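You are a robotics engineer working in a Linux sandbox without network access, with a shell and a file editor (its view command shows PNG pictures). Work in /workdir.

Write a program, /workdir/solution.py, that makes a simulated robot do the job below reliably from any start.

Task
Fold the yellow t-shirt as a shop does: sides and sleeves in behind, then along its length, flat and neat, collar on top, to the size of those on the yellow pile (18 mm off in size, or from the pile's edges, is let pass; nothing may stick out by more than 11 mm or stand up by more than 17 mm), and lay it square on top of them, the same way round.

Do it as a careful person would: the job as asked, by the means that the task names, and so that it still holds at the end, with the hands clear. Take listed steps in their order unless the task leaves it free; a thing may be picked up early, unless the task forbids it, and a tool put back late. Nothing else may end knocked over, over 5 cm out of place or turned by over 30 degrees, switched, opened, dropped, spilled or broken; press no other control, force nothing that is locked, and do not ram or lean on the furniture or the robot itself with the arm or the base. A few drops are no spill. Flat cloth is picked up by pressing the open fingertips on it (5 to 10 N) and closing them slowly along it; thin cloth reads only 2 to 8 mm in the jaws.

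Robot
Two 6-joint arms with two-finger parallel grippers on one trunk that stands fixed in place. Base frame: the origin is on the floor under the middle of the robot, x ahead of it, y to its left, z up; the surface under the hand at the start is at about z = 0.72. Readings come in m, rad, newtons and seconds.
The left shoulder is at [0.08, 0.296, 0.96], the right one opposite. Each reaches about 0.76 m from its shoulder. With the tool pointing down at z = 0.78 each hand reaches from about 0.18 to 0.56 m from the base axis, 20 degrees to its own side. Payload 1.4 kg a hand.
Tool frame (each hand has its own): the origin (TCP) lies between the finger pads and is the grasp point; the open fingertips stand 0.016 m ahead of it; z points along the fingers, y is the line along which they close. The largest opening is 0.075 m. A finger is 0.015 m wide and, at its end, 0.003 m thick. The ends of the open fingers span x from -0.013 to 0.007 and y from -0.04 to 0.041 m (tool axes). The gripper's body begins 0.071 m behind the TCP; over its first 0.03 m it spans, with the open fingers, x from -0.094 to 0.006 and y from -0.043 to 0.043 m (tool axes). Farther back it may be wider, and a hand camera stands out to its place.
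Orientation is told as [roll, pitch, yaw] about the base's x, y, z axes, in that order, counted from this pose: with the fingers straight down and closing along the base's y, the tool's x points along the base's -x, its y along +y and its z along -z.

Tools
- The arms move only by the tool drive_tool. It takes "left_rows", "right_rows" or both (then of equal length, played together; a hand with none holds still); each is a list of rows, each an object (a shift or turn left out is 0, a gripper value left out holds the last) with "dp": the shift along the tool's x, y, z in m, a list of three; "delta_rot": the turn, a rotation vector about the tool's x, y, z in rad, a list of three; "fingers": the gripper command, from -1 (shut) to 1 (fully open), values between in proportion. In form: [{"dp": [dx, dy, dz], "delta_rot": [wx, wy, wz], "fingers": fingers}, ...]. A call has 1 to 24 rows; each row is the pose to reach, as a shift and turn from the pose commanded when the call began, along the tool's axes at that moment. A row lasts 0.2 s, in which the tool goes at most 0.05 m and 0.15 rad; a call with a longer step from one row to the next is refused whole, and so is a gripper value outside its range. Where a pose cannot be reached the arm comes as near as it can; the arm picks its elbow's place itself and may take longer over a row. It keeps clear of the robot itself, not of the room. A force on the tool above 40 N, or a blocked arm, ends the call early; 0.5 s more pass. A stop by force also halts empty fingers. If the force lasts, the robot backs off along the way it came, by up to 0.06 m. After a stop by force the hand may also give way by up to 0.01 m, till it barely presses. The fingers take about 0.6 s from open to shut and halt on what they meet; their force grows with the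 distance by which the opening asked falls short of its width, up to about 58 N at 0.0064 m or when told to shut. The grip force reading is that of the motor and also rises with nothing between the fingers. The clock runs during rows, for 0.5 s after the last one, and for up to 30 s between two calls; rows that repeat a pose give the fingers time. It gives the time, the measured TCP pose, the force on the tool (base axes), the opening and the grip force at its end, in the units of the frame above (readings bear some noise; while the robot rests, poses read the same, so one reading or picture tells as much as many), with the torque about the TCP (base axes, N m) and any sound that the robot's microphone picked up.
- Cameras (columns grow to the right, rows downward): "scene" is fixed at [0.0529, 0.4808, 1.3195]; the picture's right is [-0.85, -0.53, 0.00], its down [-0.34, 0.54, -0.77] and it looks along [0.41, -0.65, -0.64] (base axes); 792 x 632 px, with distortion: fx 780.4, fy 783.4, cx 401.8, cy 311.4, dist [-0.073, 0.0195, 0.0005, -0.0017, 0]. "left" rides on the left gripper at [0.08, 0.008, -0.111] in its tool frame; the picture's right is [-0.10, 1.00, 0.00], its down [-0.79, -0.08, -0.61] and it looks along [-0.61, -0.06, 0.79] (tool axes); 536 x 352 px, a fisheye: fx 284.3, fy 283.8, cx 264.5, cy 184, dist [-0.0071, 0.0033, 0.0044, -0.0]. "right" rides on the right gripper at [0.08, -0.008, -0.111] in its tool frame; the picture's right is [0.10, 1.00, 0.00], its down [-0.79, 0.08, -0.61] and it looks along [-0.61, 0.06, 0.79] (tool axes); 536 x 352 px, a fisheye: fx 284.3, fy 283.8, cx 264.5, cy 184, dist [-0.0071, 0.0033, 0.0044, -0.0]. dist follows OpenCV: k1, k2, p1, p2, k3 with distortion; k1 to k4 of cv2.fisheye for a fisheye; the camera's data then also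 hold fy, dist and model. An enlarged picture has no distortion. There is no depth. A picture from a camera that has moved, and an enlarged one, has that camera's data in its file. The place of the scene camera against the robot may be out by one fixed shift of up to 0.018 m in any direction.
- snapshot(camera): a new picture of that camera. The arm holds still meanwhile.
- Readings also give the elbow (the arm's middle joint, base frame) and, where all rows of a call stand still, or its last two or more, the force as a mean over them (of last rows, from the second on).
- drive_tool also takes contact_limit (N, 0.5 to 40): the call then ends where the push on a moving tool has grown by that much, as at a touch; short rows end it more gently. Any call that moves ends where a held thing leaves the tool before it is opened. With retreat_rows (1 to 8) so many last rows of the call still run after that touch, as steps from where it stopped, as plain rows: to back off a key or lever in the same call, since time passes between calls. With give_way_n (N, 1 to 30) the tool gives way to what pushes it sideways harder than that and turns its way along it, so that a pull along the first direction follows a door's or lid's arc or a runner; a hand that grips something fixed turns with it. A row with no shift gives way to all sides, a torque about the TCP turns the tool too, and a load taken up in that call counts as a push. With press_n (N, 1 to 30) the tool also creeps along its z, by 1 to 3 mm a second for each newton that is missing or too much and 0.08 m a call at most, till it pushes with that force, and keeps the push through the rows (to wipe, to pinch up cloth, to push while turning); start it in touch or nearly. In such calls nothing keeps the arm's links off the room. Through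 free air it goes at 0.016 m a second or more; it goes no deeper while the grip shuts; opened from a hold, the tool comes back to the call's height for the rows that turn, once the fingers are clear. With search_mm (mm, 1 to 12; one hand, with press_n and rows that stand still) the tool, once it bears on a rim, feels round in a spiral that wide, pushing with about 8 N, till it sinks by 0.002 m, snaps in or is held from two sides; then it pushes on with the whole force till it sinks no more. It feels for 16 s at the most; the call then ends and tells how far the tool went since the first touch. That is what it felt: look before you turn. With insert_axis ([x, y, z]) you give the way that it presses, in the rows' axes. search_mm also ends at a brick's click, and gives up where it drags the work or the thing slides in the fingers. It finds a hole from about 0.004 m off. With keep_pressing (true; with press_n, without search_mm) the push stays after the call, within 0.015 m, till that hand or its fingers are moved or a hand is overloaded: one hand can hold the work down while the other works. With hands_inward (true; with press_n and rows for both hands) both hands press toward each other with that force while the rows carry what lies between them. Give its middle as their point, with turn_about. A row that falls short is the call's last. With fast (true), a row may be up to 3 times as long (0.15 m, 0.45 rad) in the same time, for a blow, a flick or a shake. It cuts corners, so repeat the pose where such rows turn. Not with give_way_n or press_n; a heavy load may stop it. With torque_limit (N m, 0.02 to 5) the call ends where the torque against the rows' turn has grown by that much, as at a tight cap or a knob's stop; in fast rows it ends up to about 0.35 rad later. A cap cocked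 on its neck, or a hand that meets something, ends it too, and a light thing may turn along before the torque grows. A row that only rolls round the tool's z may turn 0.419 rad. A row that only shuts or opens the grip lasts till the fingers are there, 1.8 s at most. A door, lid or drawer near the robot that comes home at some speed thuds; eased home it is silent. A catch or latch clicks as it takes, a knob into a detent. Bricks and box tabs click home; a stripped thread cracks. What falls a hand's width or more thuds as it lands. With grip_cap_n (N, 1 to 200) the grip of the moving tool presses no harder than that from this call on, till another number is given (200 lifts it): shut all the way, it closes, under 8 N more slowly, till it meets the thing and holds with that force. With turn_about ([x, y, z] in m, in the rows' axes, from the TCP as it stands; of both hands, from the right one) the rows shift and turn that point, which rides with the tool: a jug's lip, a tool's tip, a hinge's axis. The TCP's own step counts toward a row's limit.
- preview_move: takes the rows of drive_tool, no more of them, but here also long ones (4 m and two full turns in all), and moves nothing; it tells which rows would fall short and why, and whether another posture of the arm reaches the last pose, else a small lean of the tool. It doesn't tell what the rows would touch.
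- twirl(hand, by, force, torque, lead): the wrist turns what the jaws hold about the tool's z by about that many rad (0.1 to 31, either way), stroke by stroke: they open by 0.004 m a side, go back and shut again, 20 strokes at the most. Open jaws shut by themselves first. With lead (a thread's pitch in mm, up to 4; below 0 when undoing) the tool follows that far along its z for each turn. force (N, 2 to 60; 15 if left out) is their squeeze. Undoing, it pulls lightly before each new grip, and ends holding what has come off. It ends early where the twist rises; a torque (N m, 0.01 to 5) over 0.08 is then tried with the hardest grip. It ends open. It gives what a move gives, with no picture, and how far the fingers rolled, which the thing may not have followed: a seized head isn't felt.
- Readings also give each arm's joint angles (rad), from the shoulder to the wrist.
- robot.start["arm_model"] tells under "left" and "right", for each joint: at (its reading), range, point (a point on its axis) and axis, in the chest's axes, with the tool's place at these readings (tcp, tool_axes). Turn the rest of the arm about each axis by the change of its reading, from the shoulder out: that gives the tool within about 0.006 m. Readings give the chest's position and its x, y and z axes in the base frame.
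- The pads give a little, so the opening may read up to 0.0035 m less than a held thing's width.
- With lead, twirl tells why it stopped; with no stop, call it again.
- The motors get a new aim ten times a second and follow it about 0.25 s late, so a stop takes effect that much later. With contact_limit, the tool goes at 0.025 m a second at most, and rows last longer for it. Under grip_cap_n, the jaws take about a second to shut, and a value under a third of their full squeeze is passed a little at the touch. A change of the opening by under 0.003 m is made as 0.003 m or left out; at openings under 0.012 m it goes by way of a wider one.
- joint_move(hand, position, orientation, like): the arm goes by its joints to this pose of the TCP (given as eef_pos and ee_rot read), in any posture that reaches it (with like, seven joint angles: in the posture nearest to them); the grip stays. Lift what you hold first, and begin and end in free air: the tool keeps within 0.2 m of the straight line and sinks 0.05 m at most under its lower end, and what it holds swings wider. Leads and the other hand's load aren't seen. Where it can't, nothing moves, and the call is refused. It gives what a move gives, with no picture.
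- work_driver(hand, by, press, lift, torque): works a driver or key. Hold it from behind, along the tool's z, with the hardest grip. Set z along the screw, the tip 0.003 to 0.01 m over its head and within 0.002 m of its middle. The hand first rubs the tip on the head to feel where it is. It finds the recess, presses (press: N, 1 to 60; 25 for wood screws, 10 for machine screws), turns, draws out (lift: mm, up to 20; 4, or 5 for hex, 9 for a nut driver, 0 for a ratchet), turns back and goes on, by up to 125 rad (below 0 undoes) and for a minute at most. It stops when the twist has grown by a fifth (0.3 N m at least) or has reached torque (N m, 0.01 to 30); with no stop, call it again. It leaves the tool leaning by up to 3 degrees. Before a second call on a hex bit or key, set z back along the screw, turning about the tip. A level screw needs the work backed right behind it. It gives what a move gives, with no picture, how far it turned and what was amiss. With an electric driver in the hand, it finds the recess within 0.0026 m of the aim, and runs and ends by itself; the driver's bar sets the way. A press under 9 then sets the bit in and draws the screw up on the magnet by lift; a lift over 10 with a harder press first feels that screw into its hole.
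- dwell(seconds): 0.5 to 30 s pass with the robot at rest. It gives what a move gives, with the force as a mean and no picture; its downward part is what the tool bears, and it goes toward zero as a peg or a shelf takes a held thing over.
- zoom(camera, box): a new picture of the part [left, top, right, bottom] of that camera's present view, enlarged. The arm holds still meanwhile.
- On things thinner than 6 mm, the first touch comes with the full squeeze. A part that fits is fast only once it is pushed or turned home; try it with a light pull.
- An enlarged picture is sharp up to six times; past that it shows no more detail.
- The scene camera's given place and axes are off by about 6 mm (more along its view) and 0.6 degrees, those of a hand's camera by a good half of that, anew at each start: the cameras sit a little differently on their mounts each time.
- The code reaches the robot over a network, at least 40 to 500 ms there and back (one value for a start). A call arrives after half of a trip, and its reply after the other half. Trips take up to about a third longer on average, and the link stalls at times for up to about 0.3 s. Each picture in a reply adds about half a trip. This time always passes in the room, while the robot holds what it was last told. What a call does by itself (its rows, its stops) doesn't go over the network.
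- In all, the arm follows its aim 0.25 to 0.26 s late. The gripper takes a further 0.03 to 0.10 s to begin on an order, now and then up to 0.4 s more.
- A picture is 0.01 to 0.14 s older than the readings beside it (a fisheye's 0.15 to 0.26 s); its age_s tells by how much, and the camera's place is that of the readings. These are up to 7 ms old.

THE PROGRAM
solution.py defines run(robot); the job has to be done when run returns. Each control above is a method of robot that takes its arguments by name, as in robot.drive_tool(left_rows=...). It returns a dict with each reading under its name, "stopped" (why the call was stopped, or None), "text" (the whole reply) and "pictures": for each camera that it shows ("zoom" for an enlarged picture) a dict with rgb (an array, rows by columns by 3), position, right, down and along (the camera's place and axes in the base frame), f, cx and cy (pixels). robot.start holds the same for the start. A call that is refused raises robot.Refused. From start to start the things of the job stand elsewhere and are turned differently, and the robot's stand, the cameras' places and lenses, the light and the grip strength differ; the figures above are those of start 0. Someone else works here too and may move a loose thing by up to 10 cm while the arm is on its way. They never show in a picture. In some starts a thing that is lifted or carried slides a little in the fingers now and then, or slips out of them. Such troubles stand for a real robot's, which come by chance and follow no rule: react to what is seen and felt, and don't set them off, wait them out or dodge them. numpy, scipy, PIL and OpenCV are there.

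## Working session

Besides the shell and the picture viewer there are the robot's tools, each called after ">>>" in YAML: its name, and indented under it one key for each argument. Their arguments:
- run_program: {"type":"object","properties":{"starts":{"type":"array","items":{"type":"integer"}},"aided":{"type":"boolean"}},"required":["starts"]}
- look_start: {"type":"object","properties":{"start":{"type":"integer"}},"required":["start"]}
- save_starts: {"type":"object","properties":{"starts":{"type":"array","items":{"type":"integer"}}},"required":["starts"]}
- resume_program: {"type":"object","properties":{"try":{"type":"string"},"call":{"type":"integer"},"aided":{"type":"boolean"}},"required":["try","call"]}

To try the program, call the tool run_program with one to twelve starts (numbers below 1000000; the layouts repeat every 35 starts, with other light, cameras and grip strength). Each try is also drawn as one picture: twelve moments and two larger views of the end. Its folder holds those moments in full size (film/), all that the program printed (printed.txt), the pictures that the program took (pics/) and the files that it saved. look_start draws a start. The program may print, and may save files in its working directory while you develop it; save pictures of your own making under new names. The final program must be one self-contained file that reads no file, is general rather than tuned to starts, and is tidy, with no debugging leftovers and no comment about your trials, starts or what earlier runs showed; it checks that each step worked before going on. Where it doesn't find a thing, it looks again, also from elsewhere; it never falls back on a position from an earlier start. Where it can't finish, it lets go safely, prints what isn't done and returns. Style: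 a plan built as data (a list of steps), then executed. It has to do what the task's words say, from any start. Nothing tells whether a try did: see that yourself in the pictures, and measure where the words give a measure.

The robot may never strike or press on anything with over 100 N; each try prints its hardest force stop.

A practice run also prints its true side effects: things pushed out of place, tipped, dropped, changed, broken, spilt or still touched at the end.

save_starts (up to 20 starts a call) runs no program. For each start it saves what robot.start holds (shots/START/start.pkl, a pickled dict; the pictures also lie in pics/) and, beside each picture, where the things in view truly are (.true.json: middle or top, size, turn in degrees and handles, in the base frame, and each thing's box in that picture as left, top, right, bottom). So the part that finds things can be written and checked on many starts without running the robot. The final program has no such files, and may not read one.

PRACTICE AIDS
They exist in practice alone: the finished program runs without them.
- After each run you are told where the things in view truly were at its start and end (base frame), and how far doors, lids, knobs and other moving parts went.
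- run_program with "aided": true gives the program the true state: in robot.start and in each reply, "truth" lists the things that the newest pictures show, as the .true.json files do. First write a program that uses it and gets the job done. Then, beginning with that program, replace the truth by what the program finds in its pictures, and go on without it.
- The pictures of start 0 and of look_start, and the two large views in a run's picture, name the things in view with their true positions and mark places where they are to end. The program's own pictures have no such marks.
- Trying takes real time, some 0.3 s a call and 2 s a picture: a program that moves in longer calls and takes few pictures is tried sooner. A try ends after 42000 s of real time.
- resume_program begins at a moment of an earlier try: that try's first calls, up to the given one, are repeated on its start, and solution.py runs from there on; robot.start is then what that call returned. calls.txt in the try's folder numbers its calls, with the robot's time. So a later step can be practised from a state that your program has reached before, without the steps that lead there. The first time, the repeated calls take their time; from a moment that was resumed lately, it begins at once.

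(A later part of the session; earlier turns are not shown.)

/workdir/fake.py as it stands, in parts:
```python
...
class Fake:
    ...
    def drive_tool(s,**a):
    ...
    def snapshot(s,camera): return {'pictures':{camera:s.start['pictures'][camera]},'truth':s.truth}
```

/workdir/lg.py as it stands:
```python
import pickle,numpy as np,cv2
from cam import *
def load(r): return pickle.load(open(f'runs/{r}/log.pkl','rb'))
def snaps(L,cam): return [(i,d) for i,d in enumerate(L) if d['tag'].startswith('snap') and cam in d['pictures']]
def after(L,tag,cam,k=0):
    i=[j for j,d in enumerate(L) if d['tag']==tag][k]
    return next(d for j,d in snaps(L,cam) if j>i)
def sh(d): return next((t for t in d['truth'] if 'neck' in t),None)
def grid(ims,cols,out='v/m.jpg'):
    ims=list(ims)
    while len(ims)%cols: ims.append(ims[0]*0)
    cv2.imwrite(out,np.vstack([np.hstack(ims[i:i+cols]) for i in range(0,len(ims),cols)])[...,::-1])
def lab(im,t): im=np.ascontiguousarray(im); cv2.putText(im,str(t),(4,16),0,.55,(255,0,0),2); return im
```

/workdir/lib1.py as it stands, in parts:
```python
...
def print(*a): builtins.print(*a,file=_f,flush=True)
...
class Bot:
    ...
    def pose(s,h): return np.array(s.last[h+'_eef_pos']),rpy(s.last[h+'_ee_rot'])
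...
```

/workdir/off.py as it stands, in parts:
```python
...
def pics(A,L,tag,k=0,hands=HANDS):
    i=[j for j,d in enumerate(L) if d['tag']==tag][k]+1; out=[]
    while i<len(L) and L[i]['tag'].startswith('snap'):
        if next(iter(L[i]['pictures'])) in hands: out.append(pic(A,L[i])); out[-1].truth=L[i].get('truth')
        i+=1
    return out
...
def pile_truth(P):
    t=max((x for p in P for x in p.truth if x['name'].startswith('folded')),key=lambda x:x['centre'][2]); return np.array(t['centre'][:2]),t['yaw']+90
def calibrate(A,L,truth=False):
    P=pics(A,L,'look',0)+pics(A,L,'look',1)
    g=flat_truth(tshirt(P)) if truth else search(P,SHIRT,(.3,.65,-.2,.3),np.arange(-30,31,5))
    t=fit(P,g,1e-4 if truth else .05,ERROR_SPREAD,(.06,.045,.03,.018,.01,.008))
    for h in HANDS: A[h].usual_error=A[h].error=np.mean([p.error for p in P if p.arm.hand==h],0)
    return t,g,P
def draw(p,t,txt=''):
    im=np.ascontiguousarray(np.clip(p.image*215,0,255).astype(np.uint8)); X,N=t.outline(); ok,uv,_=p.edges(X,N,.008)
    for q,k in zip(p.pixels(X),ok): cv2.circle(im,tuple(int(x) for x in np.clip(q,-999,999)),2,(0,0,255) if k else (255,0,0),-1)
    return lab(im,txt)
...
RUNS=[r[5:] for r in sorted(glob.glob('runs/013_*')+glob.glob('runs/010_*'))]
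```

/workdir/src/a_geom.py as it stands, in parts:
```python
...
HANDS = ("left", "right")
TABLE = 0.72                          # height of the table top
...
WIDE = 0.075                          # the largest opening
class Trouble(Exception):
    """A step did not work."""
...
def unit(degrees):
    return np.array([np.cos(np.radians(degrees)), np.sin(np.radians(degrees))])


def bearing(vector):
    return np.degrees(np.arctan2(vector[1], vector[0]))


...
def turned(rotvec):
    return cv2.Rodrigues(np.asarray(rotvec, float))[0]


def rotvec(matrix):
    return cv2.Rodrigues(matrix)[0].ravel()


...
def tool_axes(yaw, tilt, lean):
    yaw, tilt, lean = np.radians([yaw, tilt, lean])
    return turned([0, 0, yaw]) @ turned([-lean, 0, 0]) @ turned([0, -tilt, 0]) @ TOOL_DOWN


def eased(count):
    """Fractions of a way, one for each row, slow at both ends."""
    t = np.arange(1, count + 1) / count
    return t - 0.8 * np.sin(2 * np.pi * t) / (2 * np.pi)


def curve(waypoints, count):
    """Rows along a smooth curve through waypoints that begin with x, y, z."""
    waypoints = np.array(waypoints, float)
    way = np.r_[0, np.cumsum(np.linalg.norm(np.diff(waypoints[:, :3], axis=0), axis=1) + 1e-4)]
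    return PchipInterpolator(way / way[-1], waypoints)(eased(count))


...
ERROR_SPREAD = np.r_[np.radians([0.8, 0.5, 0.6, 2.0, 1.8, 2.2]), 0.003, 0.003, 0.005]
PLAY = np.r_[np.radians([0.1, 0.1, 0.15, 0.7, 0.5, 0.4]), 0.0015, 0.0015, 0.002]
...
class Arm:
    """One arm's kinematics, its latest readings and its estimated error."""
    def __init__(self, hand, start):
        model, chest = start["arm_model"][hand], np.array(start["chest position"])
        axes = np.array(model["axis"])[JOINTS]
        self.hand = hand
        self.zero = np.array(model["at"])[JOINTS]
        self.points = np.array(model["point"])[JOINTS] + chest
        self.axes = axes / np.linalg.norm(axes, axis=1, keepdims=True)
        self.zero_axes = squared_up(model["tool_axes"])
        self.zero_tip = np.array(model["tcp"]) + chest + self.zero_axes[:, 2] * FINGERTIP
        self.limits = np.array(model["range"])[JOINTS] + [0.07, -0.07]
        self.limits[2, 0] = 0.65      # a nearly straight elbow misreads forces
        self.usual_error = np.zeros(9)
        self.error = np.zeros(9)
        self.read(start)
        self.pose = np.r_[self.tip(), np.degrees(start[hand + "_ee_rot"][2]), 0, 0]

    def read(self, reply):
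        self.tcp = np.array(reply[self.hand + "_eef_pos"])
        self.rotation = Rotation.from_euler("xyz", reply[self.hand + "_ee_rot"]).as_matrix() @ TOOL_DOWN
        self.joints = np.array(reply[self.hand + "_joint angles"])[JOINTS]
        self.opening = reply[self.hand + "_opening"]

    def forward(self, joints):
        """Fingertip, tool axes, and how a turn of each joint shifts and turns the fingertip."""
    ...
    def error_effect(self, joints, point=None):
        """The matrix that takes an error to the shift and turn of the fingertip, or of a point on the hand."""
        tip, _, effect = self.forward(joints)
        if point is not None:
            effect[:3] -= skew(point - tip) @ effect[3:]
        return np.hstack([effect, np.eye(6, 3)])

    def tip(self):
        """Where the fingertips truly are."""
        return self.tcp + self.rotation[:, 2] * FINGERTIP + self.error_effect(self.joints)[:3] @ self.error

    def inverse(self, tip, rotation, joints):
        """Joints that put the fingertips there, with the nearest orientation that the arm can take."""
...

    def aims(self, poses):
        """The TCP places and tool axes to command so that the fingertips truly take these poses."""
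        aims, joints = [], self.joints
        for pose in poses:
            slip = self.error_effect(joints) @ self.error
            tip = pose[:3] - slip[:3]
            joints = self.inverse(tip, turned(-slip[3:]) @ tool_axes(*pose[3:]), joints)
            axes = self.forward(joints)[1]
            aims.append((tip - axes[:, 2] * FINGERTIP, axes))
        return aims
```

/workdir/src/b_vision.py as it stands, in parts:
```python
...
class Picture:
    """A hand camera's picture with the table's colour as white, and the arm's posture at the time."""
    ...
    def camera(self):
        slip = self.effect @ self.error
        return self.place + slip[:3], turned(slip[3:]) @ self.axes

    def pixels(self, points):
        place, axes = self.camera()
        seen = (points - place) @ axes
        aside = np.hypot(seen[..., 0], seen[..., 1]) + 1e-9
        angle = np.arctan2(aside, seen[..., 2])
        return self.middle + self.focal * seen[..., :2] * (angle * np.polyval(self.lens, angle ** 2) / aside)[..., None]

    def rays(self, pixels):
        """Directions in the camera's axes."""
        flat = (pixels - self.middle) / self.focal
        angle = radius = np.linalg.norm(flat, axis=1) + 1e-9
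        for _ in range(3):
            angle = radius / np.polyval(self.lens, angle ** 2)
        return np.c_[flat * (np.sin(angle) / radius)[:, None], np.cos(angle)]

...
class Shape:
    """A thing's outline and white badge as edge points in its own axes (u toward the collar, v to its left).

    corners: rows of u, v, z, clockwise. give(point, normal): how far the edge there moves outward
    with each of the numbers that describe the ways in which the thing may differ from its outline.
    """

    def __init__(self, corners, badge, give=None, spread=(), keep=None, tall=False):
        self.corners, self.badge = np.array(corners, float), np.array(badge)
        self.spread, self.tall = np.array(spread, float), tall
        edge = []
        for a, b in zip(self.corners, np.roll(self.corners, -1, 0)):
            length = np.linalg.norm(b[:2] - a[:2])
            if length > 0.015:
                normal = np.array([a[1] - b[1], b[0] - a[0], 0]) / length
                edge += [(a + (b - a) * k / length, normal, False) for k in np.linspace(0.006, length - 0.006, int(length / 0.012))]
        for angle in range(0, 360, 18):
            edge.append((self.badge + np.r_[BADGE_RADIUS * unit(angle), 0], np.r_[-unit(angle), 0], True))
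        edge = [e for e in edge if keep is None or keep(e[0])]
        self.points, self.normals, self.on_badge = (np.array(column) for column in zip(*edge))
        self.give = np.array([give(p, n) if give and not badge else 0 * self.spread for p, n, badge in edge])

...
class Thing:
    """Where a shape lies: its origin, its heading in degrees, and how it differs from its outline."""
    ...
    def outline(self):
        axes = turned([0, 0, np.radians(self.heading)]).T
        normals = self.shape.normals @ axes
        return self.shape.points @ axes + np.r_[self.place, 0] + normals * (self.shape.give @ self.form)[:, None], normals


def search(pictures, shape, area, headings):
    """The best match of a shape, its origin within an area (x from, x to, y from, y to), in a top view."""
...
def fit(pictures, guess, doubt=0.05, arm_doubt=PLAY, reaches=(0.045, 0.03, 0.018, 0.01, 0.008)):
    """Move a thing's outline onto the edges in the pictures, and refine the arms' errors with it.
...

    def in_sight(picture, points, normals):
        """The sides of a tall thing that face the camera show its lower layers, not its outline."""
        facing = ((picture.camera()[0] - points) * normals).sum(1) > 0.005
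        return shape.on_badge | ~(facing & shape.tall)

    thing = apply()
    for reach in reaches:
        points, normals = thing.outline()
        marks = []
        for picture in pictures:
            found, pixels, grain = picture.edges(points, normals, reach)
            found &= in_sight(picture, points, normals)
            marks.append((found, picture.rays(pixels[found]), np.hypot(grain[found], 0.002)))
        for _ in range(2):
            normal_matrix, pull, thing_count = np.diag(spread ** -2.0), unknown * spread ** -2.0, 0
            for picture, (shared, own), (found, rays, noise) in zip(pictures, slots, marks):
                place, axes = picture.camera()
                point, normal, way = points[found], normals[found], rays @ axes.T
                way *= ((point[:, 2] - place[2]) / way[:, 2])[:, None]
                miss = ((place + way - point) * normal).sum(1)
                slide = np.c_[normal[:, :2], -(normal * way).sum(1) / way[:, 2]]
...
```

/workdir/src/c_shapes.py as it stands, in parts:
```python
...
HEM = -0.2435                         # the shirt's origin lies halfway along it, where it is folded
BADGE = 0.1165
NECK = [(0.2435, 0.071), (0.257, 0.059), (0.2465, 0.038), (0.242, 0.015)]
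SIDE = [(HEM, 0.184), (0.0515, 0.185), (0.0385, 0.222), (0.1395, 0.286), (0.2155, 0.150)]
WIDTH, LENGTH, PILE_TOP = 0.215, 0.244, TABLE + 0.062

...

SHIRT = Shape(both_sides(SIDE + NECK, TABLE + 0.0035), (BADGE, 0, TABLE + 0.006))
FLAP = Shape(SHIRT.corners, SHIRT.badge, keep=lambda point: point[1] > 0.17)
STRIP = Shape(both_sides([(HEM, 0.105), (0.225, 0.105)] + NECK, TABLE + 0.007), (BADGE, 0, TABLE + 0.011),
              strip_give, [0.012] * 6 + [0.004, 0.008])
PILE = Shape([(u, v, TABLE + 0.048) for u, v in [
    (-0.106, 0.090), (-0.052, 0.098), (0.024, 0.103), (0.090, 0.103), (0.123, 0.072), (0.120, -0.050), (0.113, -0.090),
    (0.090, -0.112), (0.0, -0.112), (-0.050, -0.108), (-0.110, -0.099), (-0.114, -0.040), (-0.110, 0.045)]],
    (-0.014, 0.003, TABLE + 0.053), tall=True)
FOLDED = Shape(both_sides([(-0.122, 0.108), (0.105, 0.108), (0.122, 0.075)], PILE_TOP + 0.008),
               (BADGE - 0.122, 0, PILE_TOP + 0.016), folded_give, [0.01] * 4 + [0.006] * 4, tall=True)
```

```bash
cd /workdir; python3 - <<'E'
import re
s=open('src/a_geom.py').read()
s='''"""Fold the yellow t-shirt as a shop does and lay it on the yellow pile.

The shirt is turned on the table till both hands reach its left side, pinched there, lifted and laid
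down in a zigzag, which folds both sides in behind. The strip is turned back, pinched across its
middle and laid on the pile, which is drawn within reach for that and pushed back afterwards.
"""
'''+s
s=s.replace("self.limits[2, 0] = 0.65 ","self.limits[2, 0] = 0.72 ")
s=s.replace('''    def aims(self, poses):''','''    def tilt_needed(self, place, yaw):
        """The least tilt with which the fingertips reach a place on the table, both at one height."""
        for tilt in range(0, 42, 3):
            axes = tool_axes(yaw, tilt, 0)
            reached = self.forward(self.inverse(np.r_[place, TABLE + 0.04], axes, self.zero))[1]
            if np.linalg.norm(rotvec(axes @ reached.T)) < 0.015:
                break
        return tilt

    def aims(self, poses):''')
open('src/a_geom.py','w').write(s)
s=open('src/c_shapes.py').read()
s=s.replace("WIDTH, LENGTH, PILE_TOP = 0.215, 0.244, TABLE + 0.062","WIDTH, LENGTH, PILE_TOP = 0.215, 0.244, TABLE + 0.058\nHALF_STRIP = 0.099                    # narrower than the pile: the side folds roll outward in the last fold")
s=s.replace("[(HEM, 0.105), (0.225, 0.105)]","[(HEM, HALF_STRIP), (0.229, HALF_STRIP)]").replace("PILE_TOP + 0.008)","PILE_TOP + 0.012)").replace("PILE_TOP + 0.016)","PILE_TOP + 0.02)")
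open('src/c_shapes.py','w').write(s)
E
cat > src/d_move.py <<'E'


# ---------------------------------------------------------------- moving

ROW_SHIFT, ROW_TURN, CALL_ROWS = 0.048, 0.145, 24
HOLDING = 0.0012                      # shut jaws that read wider than this have cloth between them


def finger_command(opening):
    return float(np.clip(2 * opening / WIDE - 1, -1, 1))


def abreast(rows, facing):
    """Both hands' poses from rows of x, y, z, heading, lean, span, left tilt, right tilt.

    The hands either follow each other along the heading and lean to its right,
    or face each other across it and lean along it.
    """
    x, y, z, heading, lean, span, *tilts = np.atleast_2d(rows).T
    paths = {}
    for hand, side, tilt in zip(HANDS, (1, -1), tilts):
        out = side * span / 2 * unit(heading + 90 * facing)
        yaw, swing = (heading - 90 * side, -side * lean) if facing else (heading, lean)
        paths[hand] = np.column_stack([x + out[0], y + out[1], z, yaw, tilt, swing])
    return paths


class Hands:
    """Both arms, with their grips and cameras."""

    def __init__(self, robot):
        self.robot = robot
        self.arms = {hand: Arm(hand, robot.start) for hand in HANDS}

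    def drive(self, rows, **options):
        try:
            reply = self.robot.drive_tool(**{hand + "_rows": rows[hand] for hand in rows}, **options)
        except self.robot.Refused as refusal:
            raise Trouble(f"a move was refused: {refusal}") from refusal
        for arm in self.arms.values():
            arm.read(reply)
        if reply["stopped"]:
            raise Trouble(f"a move was stopped: {reply['stopped']}")

    def follow(self, paths, opening=None, **options):
        """Take the fingertips through poses, a row for each, with more rows where a step is too long."""
        arms = [self.arms[hand] for hand in paths]
        stages = [[(arm.tcp, arm.rotation) for arm in arms]]
        for stage in zip(*(arm.aims(np.atleast_2d(paths[arm.hand])) for arm in arms)):
            steps = [(p0, r0, p1 - p0, rotvec(r0.T @ r1)) for (p0, r0), (p1, r1) in zip(stages[-1], stage)]
            count = 1 + int(max(max(np.linalg.norm(shift) / ROW_SHIFT, np.linalg.norm(turn) / ROW_TURN) for *_, shift, turn in steps))
            stages += [[(p0 + shift * k, r0 @ turned(turn * k)) for p0, r0, shift, turn in steps] for k in np.arange(1, count + 1) / count]
        grip = {} if opening is None else {"fingers": finger_command(opening)}
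        for arm in arms:
            arm.pose = np.atleast_2d(paths[arm.hand])[-1]
        for first in range(0, len(stages) - 1, CALL_ROWS):
            begin, *chunk = stages[first:first + CALL_ROWS + 1]
            self.drive({arm.hand: [{"dp": (r0.T @ (stage[i][0] - p0)).tolist(), "delta_rot": rotvec(r0.T @ stage[i][1]).tolist(), **grip}
                                   for stage in chunk] for i, (arm, (p0, r0)) in enumerate(zip(arms, begin))}, **options)

    def move(self, goals, opening=None):
        """Go straight to a pose for each hand, and come to rest gently."""
        begins = {hand: self.now(hand) for hand in goals}
        ways = {hand: np.ravel(goals[hand]) - begins[hand] for hand in goals}
        count = 3 + int(max(max(np.linalg.norm(way[:3]) / 0.028, np.linalg.norm(way[3:]) / 5) for way in ways.values()))
        self.follow({hand: begins[hand] + eased(count)[:, None] * ways[hand] for hand in goals}, opening)

    def now(self, hand):
        return np.r_[self.arms[hand].tip(), self.arms[hand].pose[3:]]

    def shifted(self, hands, shift):
        return {hand: self.now(hand) + np.r_[shift, 0, 0, 0] for hand in hands}

    def press(self, poses, force, opening):
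        """Set the open fingertips down at these poses and press."""
        self.move(poses, opening)
        self.drive({hand: [{"dp": [0, 0, 0]}] * 4 for hand in poses}, press_n=force)

    def slide(self, paths, force, opening):
        """Come down at the start of each path, press, take what lies there along the paths, and rise."""
        self.move({hand: path[0] + [0, 0, 0.07, 0, 0, 0] for hand, path in paths.items()}, opening)
        self.press({hand: path[0] for hand, path in paths.items()}, force, opening)
        self.follow({hand: path[1:] - path[0] + self.now(hand) for hand, path in paths.items()}, press_n=force)
        self.move(self.shifted(paths, [0, 0, 0.07]))

    def pinch(self, poses, opening):
        """Pick up flat cloth: press the open fingertips on it and close them slowly."""
        self.press(poses, 5, opening)
        rows = [{"fingers": finger_command(opening * k)} for k in (0.67, 0.33, 0, 0)]
        self.drive({hand: rows for hand in poses}, press_n=5)
        self.check_hold()

    def check_hold(self):
        for hand, arm in self.arms.items():
            if arm.opening < HOLDING:
                raise Trouble(f"the {hand} hand holds no cloth")

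    def release(self, away):
        """Open a little, then leave upward and to the side."""
        leave = np.outer([0, 0.02, 0.04, 0.4, 1], np.r_[away, 0.065, 0, 0, 0])
        self.follow({hand: self.now(hand) + leave for hand in HANDS}, 0.03)

    def look(self, hands=HANDS):
        return [Picture(self.robot.snapshot(camera=hand)["pictures"][hand], self.arms[hand]) for hand in hands]
E
cat > src/e_job.py <<'E'


# ---------------------------------------------------------------- the job

ELSEWHERE = np.array([[0, 0, 0, 0, 0, 0], [0.03, 0.04, 0.05, 15, 0, 0], [-0.02, -0.04, 0.07, -15, -8, 0]])
SURVEY = [{"left": [0.28, 0.20, 0.975, -10, 0, 0], "right": [0.28, -0.30, 0.975, -10, 0, 0]},
          {"left": [0.28, 0.20, 0.975, -35, 0, 0], "right": [0.28, -0.15, 0.975, 25, 0, 0]}]
SLANT = 50                            # the heading at which both hands reach the shirt's left side
SIDE_PINCHES = {"left": (0.1965, 0.095), "right": (HEM + 0.045, 0.095)}
SIDE_SPAN = 0.395
SIDE_END = -0.018
STRIP_PLACE = np.array([0.43, 0.115])
FOLD_SPAN, FOLD_TILTS = 0.16, (25, 20)
FOLD_AT = 0.003
LANDING, FOLD_END, FOLD_HEIGHT, FOLD_LEAN = 0.13, -0.108, 0.014, 28


class Job:
    """The hands, and the shirt and the pile as last seen."""

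    def __init__(self, robot):
        self.hands = Hands(robot)
        self.shirt = self.pile = self.home = None
        self.attempt = 0

    def sight(self, pictures, guess, doubt, least_edges=25):
        """The thing as the pictures show it, or None. The hands are then steered by what they saw."""
        thing = fit(pictures, guess, doubt, 1.5 * PLAY, (0.045, 0.03, 0.018, 0.01, 0.008)[2 * (doubt < 0.015):])
        if thing.edge_count < least_edges or thing.agreement < 0.75:
            return None
        for picture in pictures:
            picture.arm.error = picture.error
        return thing

    def find(self, expected, view, name):
        """Look for a thing round the place where it is expected, from elsewhere if need be."""
        x, y = expected.place
        for shift in ELSEWHERE:
            for hand in view:
                self.hands.arms[hand].error = self.hands.arms[hand].usual_error
            self.hands.move({hand: view[hand] + shift for hand in view}, WIDE)
            pictures = self.hands.look(view)
            guess = search(pictures, expected.shape, (x - 0.13, x + 0.13, y - 0.13, y + 0.13), expected.heading + np.arange(-60, 61, 6))
            guess.form = expected.form
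            thing = self.sight(pictures, guess, 0.05, 40)
            if thing:
                return thing
        raise Trouble(f"the {name} is not to be seen as it should lie")

    def find_shirt(self, expected):
        y = expected.place[1]
        view = {"left": [0.30, y + 0.17, 0.965, -15, 0, 0], "right": [0.28, min(y - 0.17, -0.1), 0.965, 22, 0, 0]}
        self.shirt = self.find(expected, view, "shirt")

    def find_pile(self, expected):
        self.pile = self.find(expected, {"right": [*expected.at(-0.05, 0), 0.96, expected.heading, 0, 0]}, "pile")

    def aim_at_shirt(self, poses_for, heights):
        """Come down on the shirt by stages, and see it anew from each."""
        for height in heights:
            self.hands.move(poses_for(height))
            seen = self.sight(self.hands.look(), self.shirt, 0.03)
            if seen is None:
                raise Trouble("the shirt is not where it was seen")
            self.shirt = seen

    def turn(self, place, heading, points, yaw, opening, delay):
        """Slide the shirt to a new place and heading under both hands; delay holds the shift back."""
        shirt, count = self.shirt, int(np.clip(abs(heading - self.shirt.heading) / 4.4, 10, 22))
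        paths = {hand: [] for hand in HANDS}
        for k in np.r_[0, eased(count)]:
            stage = Thing(shirt.shape, shirt.place + (place - shirt.place) * k ** delay, shirt.heading + (heading - shirt.heading) * k)
            for hand, point in zip(HANDS, np.array(points) * (1 + 0.01 * k)):
                paths[hand].append([*stage.at(*point), shirt.shape.badge[2], stage.heading + yaw, 0, 0])
        self.hands.slide({hand: np.array(path) for hand, path in paths.items()}, 5, opening)
        self.shirt = Thing(shirt.shape, place, heading, shirt.form)

    def pile_left(self):
        return max(self.pile.at(u, WIDTH / 2 + 0.008)[1] for u in (-LENGTH / 2, LENGTH / 2))

    def let_go(self):
        """Lay down what the hands hold, open them and raise them."""
        hands = self.hands
        if any(HOLDING < arm.opening < 0.015 for arm in hands.arms.values()):
            tips = [arm.tip() for arm in hands.arms.values()]
            floor = PILE_TOP if any(np.linalg.norm(tip[:2] - self.pile.place) < 0.2 for tip in tips) else TABLE
            goals = hands.shifted(HANDS, [0, 0, min(floor + 0.03 - min(tip[2] for tip in tips), 0)])
            hands.move({hand: goal * [1, 1, 1, 1, 1, 0.4] for hand, goal in goals.items()})
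            hands.release([0, 0])
        hands.move({hand: np.r_[hands.now(hand)[:2], max(hands.now(hand)[2], 0.88), hands.now(hand)[3:]] for hand in HANDS})


def survey(job):
    """Find the shirt and the pile, and learn the arms' errors from the shirt's known outline."""
    pictures = []
    for view in SURVEY:
        job.hands.move({hand: view[hand] + ELSEWHERE[job.attempt] for hand in HANDS}, WIDE)
        pictures += job.hands.look()
    guess = search(pictures, SHIRT, (0.28, 0.64, -0.2, 0.28), np.arange(-40, 41, 5))
    shirt = fit(pictures, guess, 0.05, ERROR_SPREAD, (0.06, 0.045, 0.03, 0.018, 0.01, 0.008))
    if shirt.edge_count < 120 or shirt.agreement < 0.85:
        raise Trouble("no yellow t-shirt is seen lying flat")
    for arm in job.hands.arms.values():
        arm.usual_error = arm.error = np.mean([picture.error for picture in pictures if picture.arm is arm], 0)
    job.shirt = shirt
    area = (0.22, 0.58, -0.64, min(shirt.place[1] - 0.27, -0.18))
    job.pile = search([picture for picture in pictures if picture.arm.hand == "right"], PILE, area, np.arange(-40, 41, 5))


def pile_is_seen(job):
    job.find_pile(job.pile)


def turn_shirt(job):
    job.find_shirt(job.shirt)
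    shirt = job.shirt
    room = np.clip(job.pile_left() + 0.315 - shirt.place[1], 0, 0.03) * (job.attempt == 0)
    sleeve = np.clip(0.62 - shirt.at(0, 0.17)[0], 0.08, 0.105)
    job.turn(np.array([0.495, shirt.place[1] + room]), SLANT, [(sleeve, 0.17), (-0.14, -0.12)], 0, 0.05, 1)


def side_is_in_reach(job):
    job.find_shirt(job.shirt)
    if abs(job.shirt.heading - SLANT) > 12 or job.shirt.at(*SIDE_PINCHES["right"])[0] < 0.245 or job.shirt.at(*SIDE_PINCHES["left"])[0] > 0.58:
        raise Trouble("the shirt's left side is out of reach")


def fold_sides(job):
    """Hang the shirt from its left fold, lay its right side down, and lay the body back over it."""
    hands = job.hands
    tilt = hands.arms["left"].tilt_needed(job.shirt.at(*SIDE_PINCHES["left"]), job.shirt.heading)

    def over(height):
        return {hand: [*job.shirt.at(*SIDE_PINCHES[hand]), TABLE + height, job.shirt.heading, tilt * (hand == "left"), 0] for hand in HANDS}

    job.aim_at_shirt(over, (0.09, 0.04))
    hands.pinch(over(0.005), 0.03 + 0.015 * job.attempt)
    middle, heading = job.shirt.at(*np.mean(list(SIDE_PINCHES.values()), 0)), job.shirt.heading
    origin = np.array([0.34, max(job.pile_left() + 0.275, min(0, job.shirt.place[1] + 0.04))])

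    def at(out, height, lean):
        return [*(origin + out * unit(-3)), TABLE + height, 87, lean, SIDE_SPAN, 8, 0]

    lifted = [*(middle + [0.012, -0.008]), TABLE + 0.08, heading + 2, 7, SIDE_SPAN, tilt, 0]
    swung = [*((middle + origin) / 2 + [0.02, 0]), TABLE + 0.27, (heading + 87) / 2, 26, SIDE_SPAN, tilt / 2 + 8, 4]
    hanging, spread, end = at(0, 0.41, 42), at(0.19, 0.2, 28), SIDE_END
    for waypoints, count in [
            ([[*middle, TABLE + 0.005, heading, 0, SIDE_SPAN, tilt, 0], lifted], 4),
            ([lifted, swung, hanging], 13),
            ([hanging, at(0.02, 0.37, 40), spread], 10),
            ([spread, at(end + 0.118, 0.118, 25), at(end + 0.022, 0.035, 25), at(end, 0.014, 25)], 12)]:
        hands.follow(abreast(curve(waypoints, count), facing=False))
        hands.check_hold()
    hands.release([-0.02, 0])
    job.shirt = Thing(STRIP, origin + (end + HALF_STRIP) * unit(-3), 87)


def sides_are_in(job):
    job.find_shirt(job.shirt)


def turn_strip(job):
    job.turn(STRIP_PLACE, np.clip(job.pile.heading / 2, -6, 6) - 3, [(0.115, 0.06), (-0.105, -0.06)], -45, WIDE, 2)


def strip_is_ahead(job):
    job.find_shirt(job.shirt)
    if abs(job.shirt.heading) > 16 or np.linalg.norm(job.shirt.place - STRIP_PLACE) > 0.04:
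        raise Trouble("the strip does not lie straight ahead")


def near_place(job):
    """Where both hands reach the pile."""
    return np.array([np.clip(job.home.place[0], 0.385, 0.415), -0.18])


def fetch_pile(job):
    job.find_pile(job.pile)
    pile = job.pile
    job.home = job.home or pile
    way = near_place(job) - pile.place
    steps = np.r_[0, eased(int(np.clip(np.linalg.norm(way) / 0.015, 5, 24)))]
    job.hands.slide({"right": np.array([[*(pile.place + way * k), PILE_TOP, pile.heading, 0, 0] for k in steps])}, 10, WIDE)
    job.pile = Thing(PILE, pile.place + way, pile.heading)


def pile_is_near(job):
    job.find_pile(job.pile)
    if np.linalg.norm(job.pile.place - near_place(job)) > 0.022:
        raise Trouble("the pile is not within reach of both hands")


def fold_onto_pile(job):
    """Hang the strip from its middle, and lay both halves on the pile, the hem's half below."""
    hands = job.hands

    def across(height, span=FOLD_SPAN, lean=0):
        left, right = job.shirt.form[:3], job.shirt.form[3:6]
        hem, middle, shoulder = (left - right) / 2
        heading = job.shirt.heading + np.degrees((shoulder - hem) / 0.46)
        return [*job.shirt.at(FOLD_AT, (hem + middle + shoulder) / 3), TABLE + height, heading, lean, span, *FOLD_TILTS]

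    def on_pile(along, height, lean):
        return [*job.pile.at(along, 0), PILE_TOP + height, job.pile.heading, lean, FOLD_SPAN, FOLD_TILTS[0] + 5 * (height > 0.2), FOLD_TILTS[1]]

    def carry(waypoints, count):
        hands.follow(abreast(curve(waypoints, count), facing=True))
        hands.check_hold()

    def see_pile(shape):
        seen = job.sight(hands.look(), Thing(shape, job.pile.place, job.pile.heading), 0.02)
        job.pile = Thing(PILE, seen.place, seen.heading) if seen else job.pile

    job.aim_at_shirt(lambda height: abreast(across(height, FOLD_SPAN + height - 0.04), facing=True), (0.15, 0.05))
    hands.pinch(abreast(across(0.009), facing=True), 0.04 + 0.015 * job.attempt)
    carry([across(0.009), across(0.08, lean=4)], 4)
    hanging = np.add(across(0.33, lean=32), [0.01, -0.06, 0, (job.pile.heading - job.shirt.heading) / 2, 0, 0, 0, 0])
    carry([across(0.08, lean=4), across(0.17, lean=12), hanging, on_pile(LANDING + 0.005, 0.29, 45)], 17)
    see_pile(PILE)
    carry([on_pile(LANDING + 0.005, 0.29, 45), on_pile(LANDING, 0.235, 42), on_pile(0.01, 0.125, 33)], 9)
    see_pile(PILE_NEAR_HALF)
    carry([on_pile(0.01, 0.125, 33), on_pile(-0.07, 0.055, FOLD_LEAN), on_pile(FOLD_END + 0.012, 0.027, FOLD_LEAN), on_pile(FOLD_END, FOLD_HEIGHT, FOLD_LEAN)], 10)
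    hands.release(-0.015 * unit(job.pile.heading))
    hands.move({"left": [0.3, 0.2, 0.96, -30, 0, 0], "right": [*job.pile.at(-0.05, -0.06), 0.96, job.pile.heading + 20, 0, 0]}, WIDE)
    job.shirt = Thing(FOLDED, job.pile.place, job.pile.heading)


def shirt_is_on_pile(job):
    job.find_pile(job.shirt)


def return_pile(job):
    """Push on the lowest shirt, along a line through the pile's middle."""
    if job.home is None:
        return
    hands, pile = job.hands, job.pile
    way = job.home.place - pile.place
    aside = np.clip(bearing(way) + 90 - pile.heading, -22, 22)
    direction = unit(pile.heading - 90 + aside)
    touch = pile.place - direction * WIDTH / 2 / np.cos(np.radians(aside))

    def at(travel, z):
        return [*(touch + direction * travel), z, pile.heading + 90, -15, 0]

    travel = way @ direction
    hands.move({"right": at(-0.04, 0.88)}, WIDE)
    hands.move({"right": at(-0.04, TABLE + 0.011)})
    hands.follow({"right": curve([at(-0.04, TABLE + 0.011), at(travel, TABLE + 0.011)], int(np.clip(travel / 0.013 + 4, 6, 24)))})
    hands.follow({"right": curve([at(travel, TABLE + 0.011), at(travel - 0.025, TABLE + 0.02), at(travel - 0.035, 0.88)], 7)})
    job.pile = Thing(pile.shape, pile.place + direction * travel, pile.heading, pile.form)


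def pile_is_home(job):
    if job.home is None:
        return
    job.find_pile(job.pile)
    way = job.home.place - job.pile.place
    if np.linalg.norm(way) > 0.02 and way @ unit(job.pile.heading - 90) > 0.012:
        raise Trouble("the pile is not back in its place")


Step = namedtuple("Step", "name action check tries tidying", defaults=(3, False))

PLAN = [
    Step("find the shirt and the pile", survey, pile_is_seen),
    Step("turn the shirt within reach of both hands", turn_shirt, side_is_in_reach),
    Step("fold the sides and sleeves in behind", fold_sides, sides_are_in),
    Step("turn the shirt back", turn_strip, strip_is_ahead),
    Step("draw the pile within reach", fetch_pile, pile_is_near, 4),
    Step("fold the shirt along its length onto the pile", fold_onto_pile, shirt_is_on_pile),
    Step("push the pile back to its place", return_pile, pile_is_home, 4, True),
]


def carry_out(job, step):
    """Do a step till its check passes. Gives what is wrong in the end, or None."""
    for job.attempt in range(step.tries):
        try:
            if job.attempt and step.action in (fold_sides, turn_strip, fold_onto_pile):
                job.find_shirt(job.shirt)
            step.action(job)
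            step.check(job)
            return None
        except Trouble as trouble:
            wrong = trouble
            try:
                job.let_go()
            except Trouble:
                break
    return wrong


def run(robot):
    job, failed = Job(robot), False
    for step in PLAN:
        if failed and not step.tidying:
            print(f"Not done: {step.name}.")
            continue
        wrong = carry_out(job, step)
        if wrong:
            print(f"Not done: {step.name} ({wrong}).")
            failed = True
E
cat >> src/c_shapes.py <<'E'
PILE_NEAR_HALF = Shape(PILE.corners, PILE.badge, keep=lambda point: point[0] < 0, tall=True)
E
```

```text
(no output)
```

```bash
cd /workdir; sed -i 's/touch = pile.place - direction \* WIDTH \/ 2 \/ np.cos/touch = pile.place - direction * (WIDTH \/ 2 + 0.007) \/ np.cos/; s/thing = fit(pictures, guess, doubt, 1.5 \* PLAY, .*/thing = fit(pictures, guess, doubt, 1.5 * PLAY)/' src/e_job.py; cat > t12.py <<'E'
from off import *
def rel(t,A,P,ref):
    out=[]
    for p in P:
        a=p.arm; a.read(ref); a.error=p.error; d=a.tip(); out+=[(d[:2]-t.place)@unit(t.heading),(d[:2]-t.place)@unit(t.heading+90),d[2]-TABLE]
    return np.array(out)*1e3
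ims=[]
for r in [r for r in RUNS if r.startswith('013')]:
    L=load(r); A=arms(L); tags=[d['tag'] for d in L]
    if 'drag' not in tags: continue
    calibrate(A,L); P=pics(A,L,'look',2); t=fit(P,search(P,SHIRT,(.35,.65,-.2,.3),np.arange(20,80,6)),.05,1.5*PLAY); ref=L[tags.index('c')+1]; s=r[9:].ljust(3)+str(rel(t,A,P,ref).round())
    for tag,k in(('a',0),('b',0),('press',1)):
        P=pics(A,L,tag,k); t=fit(P,t,.03,1.5*PLAY); s+=f' {rel(t,A,P,ref).round()} {t.edge_count} {t.agreement:.2f}'
    print(s.replace('.0 ',' ').replace('. ',' '))
    P=pics(A,L,'strip2'); t=fit(P,search(P,STRIP,(.35,.55,0,.25),np.arange(-15,21,5)),.05,1.5*PLAY); ref=L[tags.index('c3')+1]; s='   '+str(rel(t,A,P,ref).round())
    for tag,k in(('a3',0),('b3',0),('press',tags[:tags.index('c3')].count('press'))):
        P=pics(A,L,tag,k); t=fit(P,t,.03,1.5*PLAY); s+=f' {rel(t,A,P,ref).round()} {t.edge_count} {t.agreement:.2f}'
        if r[9:] in('1','30') and tag!='press': ims+=[draw(p,t,r) for p in P]
    print(s.replace('. ',' '))
    P=pics(A,L,'carry'); c,h=pile_truth(P); t=fit(P,Thing(PILE,c+[.008,-.008],h+2),.02,1.5*PLAY); print('      carry',(t.place-c)*1e3,round(t.heading-h,1),t.edge_count,round(t.agreement,2))
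    if r[9:] in('1','30'): ims+=[draw(p,t,r) for p in P]
grid(ims,4); im=cv2.imread('v/m.jpg'); cv2.imwrite('v/m.jpg',cv2.resize(im,None,fx=.8,fy=.8))
E
python3 t12.py
```

```text
0  [ 199  114   -1 -203  107    9.] [ 198  110   -6 -202  103   11.] 98 0.99 [ 202  106   -2 -202  105    9.] 75 0.72 [ 203  105   -2 -202  105    9.] 57 0.72
   [ -1  76   7   6 -85  10.] [  1  74   4   9 -87   8.] 123 0.96 [ -1  77   3   7 -85   4.] 93 0.83 [ -1  83   3   6 -83   4.] 58 0.67
      carry [-1.5  6.8] 0.9 87 0.86
1  [ 198  118    2 -195  117   10.] [ 198  113   -1 -198  111   12.] 97 0.99 [ 201  112   -1 -198  112   10.] 73 0.72 [ 201  111   -0 -198  113   10.] 62 0.69
   [  3  81  11   8 -70  14.] [  2  75   9   6 -80  14.] 136 0.93 [  1  77   7   4 -82  12.] 91 0.77 [  1  78   5   8 -81  10.] 66 0.73
      carry [3.9 2.7] 1.0 93 0.91
13 [ 195  121   13 -195  111    9.] [ 193  117   -1 -200  109   11.] 96 0.81 [ 195  114    5 -200  110    8.] 69 0.64 [ 196  113    6 -201  111    8.] 58 0.66
   [ -6  90  13  11 -96  11.] [  5  94  11  15 -97   9.] 133 0.92 [  4  98  11  11 -92   4.] 93 0.79 [  9  96   9  24 -94  10.] 63 0.63
      carry [1.8 0.6] 1.3 87 0.92
16 [ 189  110   12 -210  109  -16.] [ 180  118   -3 -195  120    8.] 94 0.81 [ 190  111    5 -196  121    7.] 76 0.67 [ 190  110    7 -198  121    7.] 65 0.74
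   [ 14  83  18   8 -88  12.] [  7  93  11   7 -87   8.] 145 0.96 [  8  97  10   4 -84   5.] 94 0.80 [ 12 101  10   7 -81   4.] 59 0.63
      carry [-0.1  4.5] 2.6 94 0.93
26 [ 201  108    9 -148   96    6.] [ 178  130  -18 -197   97    5.] 93 0.80 [ 192  121    2 -198   98    4.] 70 0.71 [ 200  110   -1 -198   98    2.] 51 0.65
   [ 35  73  23  13 -79   5.] [  1  85   6   1 -79   8.] 134 0.96 [ -1  92   5   3 -74   4.] 83 0.80 [  4  88   3   4 -77   4.] 57 0.61
      carry [-13.3  -2.5] 0.3 95 0.87
30 [ 197  120    9 -206  116   15.] [ 198  110    5 -206  107   17.] 97 0.89 [ 200  108    4 -206  108   14.] 74 0.69 [ 199  107    5 -208  108   15.] 61 0.70
   [  4  89  10   2 -90  18.] [  10   79    6   11 -106   13.] 128 0.83 [   9   82    6    6 -104   10.] 83 0.68 [  12   81    6    5 -111   13.] 63 0.66
      carry [ 6.6 12.2] 0.4 89 0.88
34 [ 206  114    4 -192  116    8.] [ 219  100   13 -191  108    9.] 87 0.95 [ 208  112    1 -190  110    5.] 71 0.68 [ 206  110    2 -191  109    6.] 59 0.70
   [-22 106  15  -2 -72   6.] [  7  85  14   2 -80  11.] 129 0.99 [  7  87  11   2 -79  10.] 88 0.80 [ 11  89  11   8 -77   7.] 64 0.75
      carry [13.5 -0.5] -0.6 79 0.89
4  [ 205  123   13 -205  110   14.] [ 198  111   10 -206  102   15.] 96 0.98 [ 198  112    9 -205  103   12.] 76 1.00 [ 198  112   10 -206  102   14.] 69 1.00
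   [  2  91  18  -0 -99  15.] [   6   87   13    8 -110   16.] 141 0.99 [   5   85   12   10 -110   11.] 92 0.82 [   7   83   11   13 -113   12.] 71 0.75
      carry [5.2 9.6] -0.3 94 0.93
8  [ 203  106   13 -200  113   12.] [ 212  106   10 -197  110   13.] 84 0.88 [ 213  101    9 -199  110   11.] 63 0.70 [ 206  103   11 -200  110   10.] 49 0.64
   [  9  78  10   5 -70   9.] [  4  73  10   3 -78  12.] 128 0.93 [  4  72   7   3 -77   7.] 94 0.80 [  4  73   8   3 -79   6.] 71 0.67
      carry [7.2 7.7] 1.4 88 0.91
```

View /workdir/v/m.jpg

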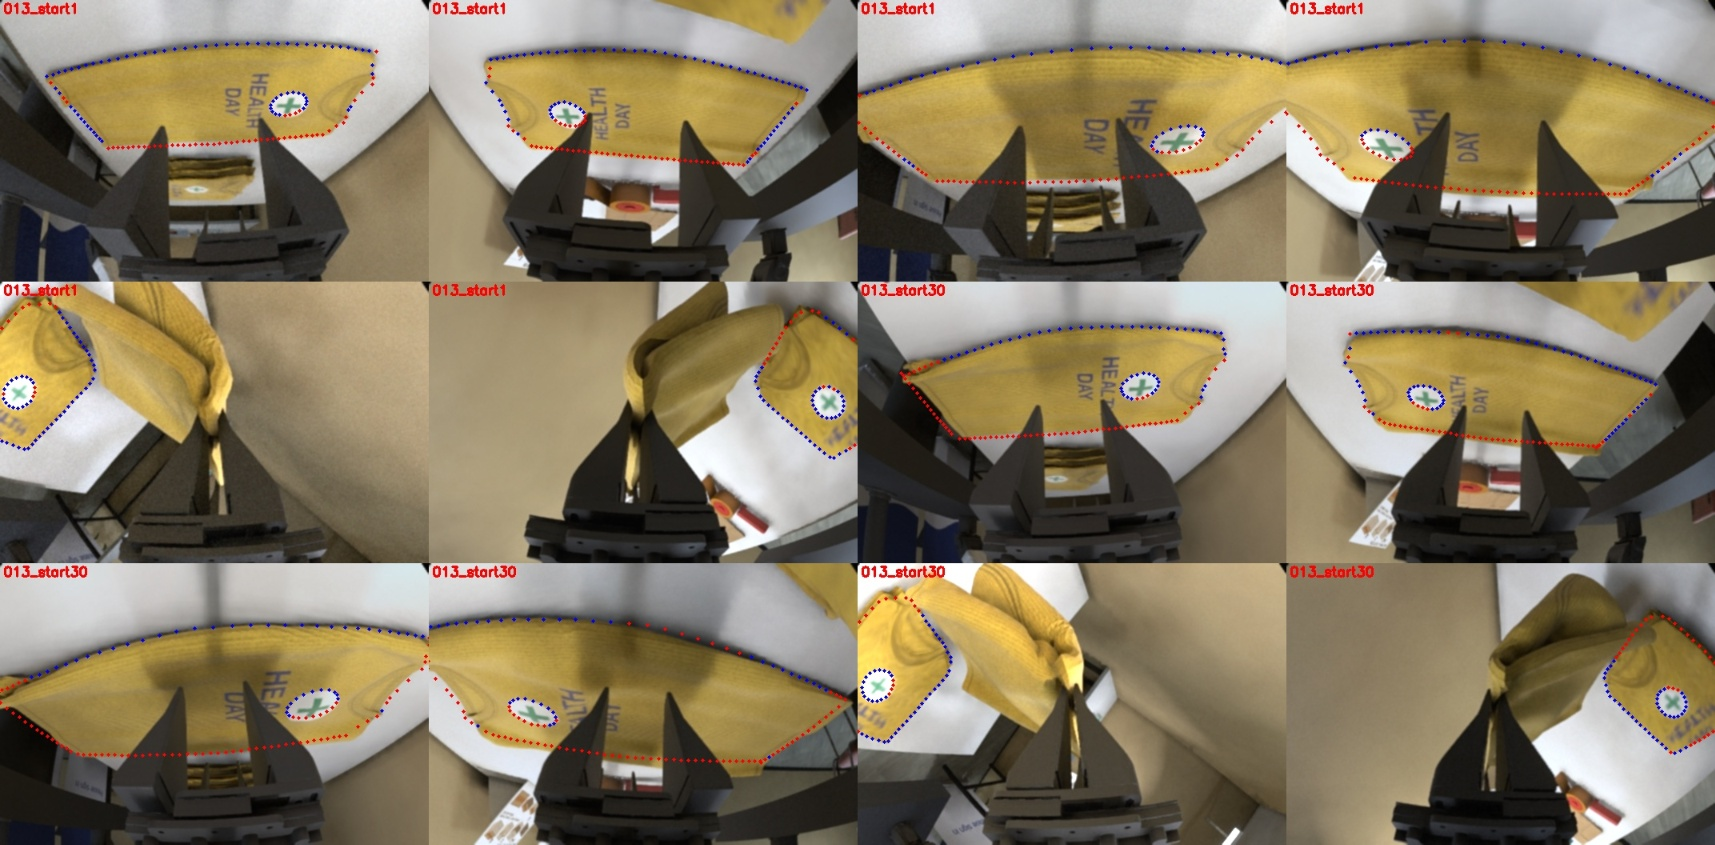

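```bash
cd /workdir; python3 - <<'E'
s=open('src/b_vision.py').read()
s=s.replace('''    def __init__(self, corners, badge, give=None, spread=(), keep=None, tall=False):
        self.corners, self.badge = np.array(corners, float), np.array(badge)
        self.spread, self.tall = np.array(spread, float), tall''','''    def __init__(self, corners, badge, rough, give=None, spread=(), keep=None, tall=False):
        self.corners, self.badge, self.rough = np.array(corners, float), np.array(badge), rough
        self.spread, self.tall = np.array(spread, float), tall''')
s=s.replace('''    corners: rows of u, v, z, clockwise. give(point, normal): how far the edge there moves outward
    with each of the numbers that describe the ways in which the thing may differ from its outline.
''','''    corners: rows of u, v, z, clockwise. rough: how far the edges' height may be out.
    give(point, normal): how far the edge there moves outward with each of the numbers that describe
    the ways in which the thing may differ from its outline. spread: the usual size of those numbers.
''')
s=s.replace('''    def in_sight(picture, points, normals):
        """The sides of a tall thing that face the camera show its lower layers, not its outline."""
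        facing = ((picture.camera()[0] - points) * normals).sum(1) > 0.005
        return shape.on_badge | ~(facing & shape.tall)
''','''    def slant(picture, points, normals):
        """How far each edge seems to move inward when it rises by one unit."""
        back = picture.camera()[0] - points
        return (back * normals).sum(1) / back[:, 2]

    def in_sight(picture, points, normals):
        """Grazing views tell nothing, and a tall thing's near sides show its lower layers, not its outline."""
        slants = slant(picture, points, normals)
        steep = np.linalg.norm(picture.camera()[0] - points, axis=1) < 3 * (picture.camera()[0][2] - points[:, 2])
        return steep & (np.abs(slants) * shape.rough < 0.006) & (shape.on_badge | ~((slants > 0.02) & shape.tall))
''')
s=s.replace("marks.append((found, picture.rays(pixels[found]), np.hypot(grain[found], 0.002)))","noise = np.sqrt(grain ** 2 + (shape.rough * slant(picture, points, normals)) ** 2 + 0.002 ** 2)\n            marks.append((found, picture.rays(pixels[found]), noise[found]))")
open('src/b_vision.py','w').write(s)
s=open('src/c_shapes.py').read()
s=s.replace("(BADGE, 0, TABLE + 0.006))","(BADGE, 0, TABLE + 0.006), 0.002)").replace("SHIRT.badge, keep","SHIRT.badge, 0.002, keep").replace("(BADGE, 0, TABLE + 0.011),\n","(BADGE, 0, TABLE + 0.011), 0.004,\n").replace("TABLE + 0.053), tall","TABLE + 0.053), 0.003, tall").replace("PILE_TOP + 0.02), folded","PILE_TOP + 0.02), 0.004, folded").replace("PILE.badge, keep","PILE.badge, 0.003, keep").replace("+ NECK, TABLE + 0.007)","+ NECK, TABLE + 0.010)")
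open('src/c_shapes.py','w').write(s)
E
cat > t13.py <<'E'
from off import *
def rel(t,A,P,ref):
    out=[]
    for p in P:
        a=p.arm; a.read(ref); a.error=p.error; d=a.tip(); out+=[(d[:2]-t.place)@unit(t.heading),(d[:2]-t.place)@unit(t.heading+90)]
    return np.array(out)*1e3
Z=[];D={}
for r in [r for r in RUNS if r.startswith('013')]:
    L=load(r); A=arms(L); tags=[d['tag'] for d in L]
    if 'drag' not in tags: continue
    calibrate(A,L)
    for d in [L[i] for i,t in enumerate(tags) if t=='press' and tags[i-1]!='pile']:
        for h in HANDS: a=A[h]; a.read(d); E=a.error_effect(a.joints); z=(a.tcp+a.rotation[:,2]*.016)[2]; Z.append([tags[tags.index('press')-1]==0,z,z+E[2,3:6]@a.usual_error[3:6],z+E[2]@a.usual_error])
    for m in (1.5,2.5,4):
        P=pics(A,L,'look',2); t=fit(P,search(P,SHIRT,(.35,.65,-.2,.3),np.arange(20,80,6)),.05,1.5*PLAY); ref=L[tags.index('c')+1]; R=[]
        for tag,k in(('a',0),('b',0),('press',1)):
            P=pics(A,L,tag,k); t=fit(P,t,.03,m*PLAY); R.append(np.r_[rel(t,A,P,ref),t.edge_count,t.agreement*100])
        D.setdefault(('S2',m),[]).append(R)
        P=pics(A,L,'strip2'); t=fit(P,search(P,STRIP,(.35,.55,0,.25),np.arange(-15,21,5)),.05,1.5*PLAY); ref=L[tags.index('c3')+1]; R=[]
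        for tag,k in(('a3',0),('b3',0),('press',tags[:tags.index('c3')].count('press'))):
            P=pics(A,L,tag,k); t=fit(P,t,.03,m*PLAY); x=rel(t,A,P,ref); f=t.form*1e3; x[[1,3]]-=(f[:3]-f[3:6]).mean()/2; R.append(np.r_[x,t.edge_count,t.agreement*100])
        D.setdefault(('S3',m),[]).append(R)
Z=np.array(Z,float)[:,1:].reshape(9,-1,3); print('z mean',Z.mean(0).T*1e3-720,'\nsd',Z.std(0).T*1e3)
for k,R in D.items():
    R=np.array(R); print(k,'a-b',np.sqrt(((R[:,0]-R[:,1])**2).mean(0))[:4],'b-press',np.sqrt(((R[:,1]-R[:,2])**2).mean(0))[:4],'min edges/agree',R.min(0)[:,4:].ravel())
E
python3 t13.py
```

```text
z mean [[ 5.4  7.9  3.4  3.3  7.6  6.7  6.5  6.8]
 [ 5.4  7.5  3.4  2.9  7.3  6.7  5.7  6.9]
 [11.1 12.9  9.2  8.4 12.2 12.9 11.  13.6]] 
sd [[1.4 1.1 1.5 1.1 2.2 2.9 1.9 1. ]
 [1.5 1.6 2.1 1.  2.5 3.  1.7 0.9]
 [3.5 3.8 3.9 3.  3.4 4.5 2.7 3.7]]
('S2', 1.5) a-b [6.8 5.8 0.8 1. ] b-press [3.  1.9 0.9 0.6] min edges/agree [85.  80.5 62.  80.9 50.  89.2]
('S3', 1.5) a-b [2.4 1.9 3.8 1.4] b-press [4.4 2.5 6.9 1.4] min edges/agree [122.   93.3  68.   94.7  47.  100. ]
('S2', 2.5) a-b [6.5 6.2 0.9 1.1] b-press [2.8 1.4 1.1 0.7] min edges/agree [85.  78.7 62.  80.  49.  89.2]
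('S3', 2.5) a-b [1.9 1.9 2.9 2.1] b-press [3.8 2.5 5.2 1.6] min edges/agree [122.   93.1  68.   94.7  47.  100. ]
('S2', 4) a-b [6.2 6.  0.8 1.1] b-press [2.5 1.1 1.  0.5] min edges/agree [83.  72.  63.  77.9 48.  89. ]
('S3', 4) a-b [3.1 1.6 9.7 3.1] b-press [4.  3.3 7.9 1.9] min edges/agree [122.   93.8  65.   85.5  44.  100. ]
```

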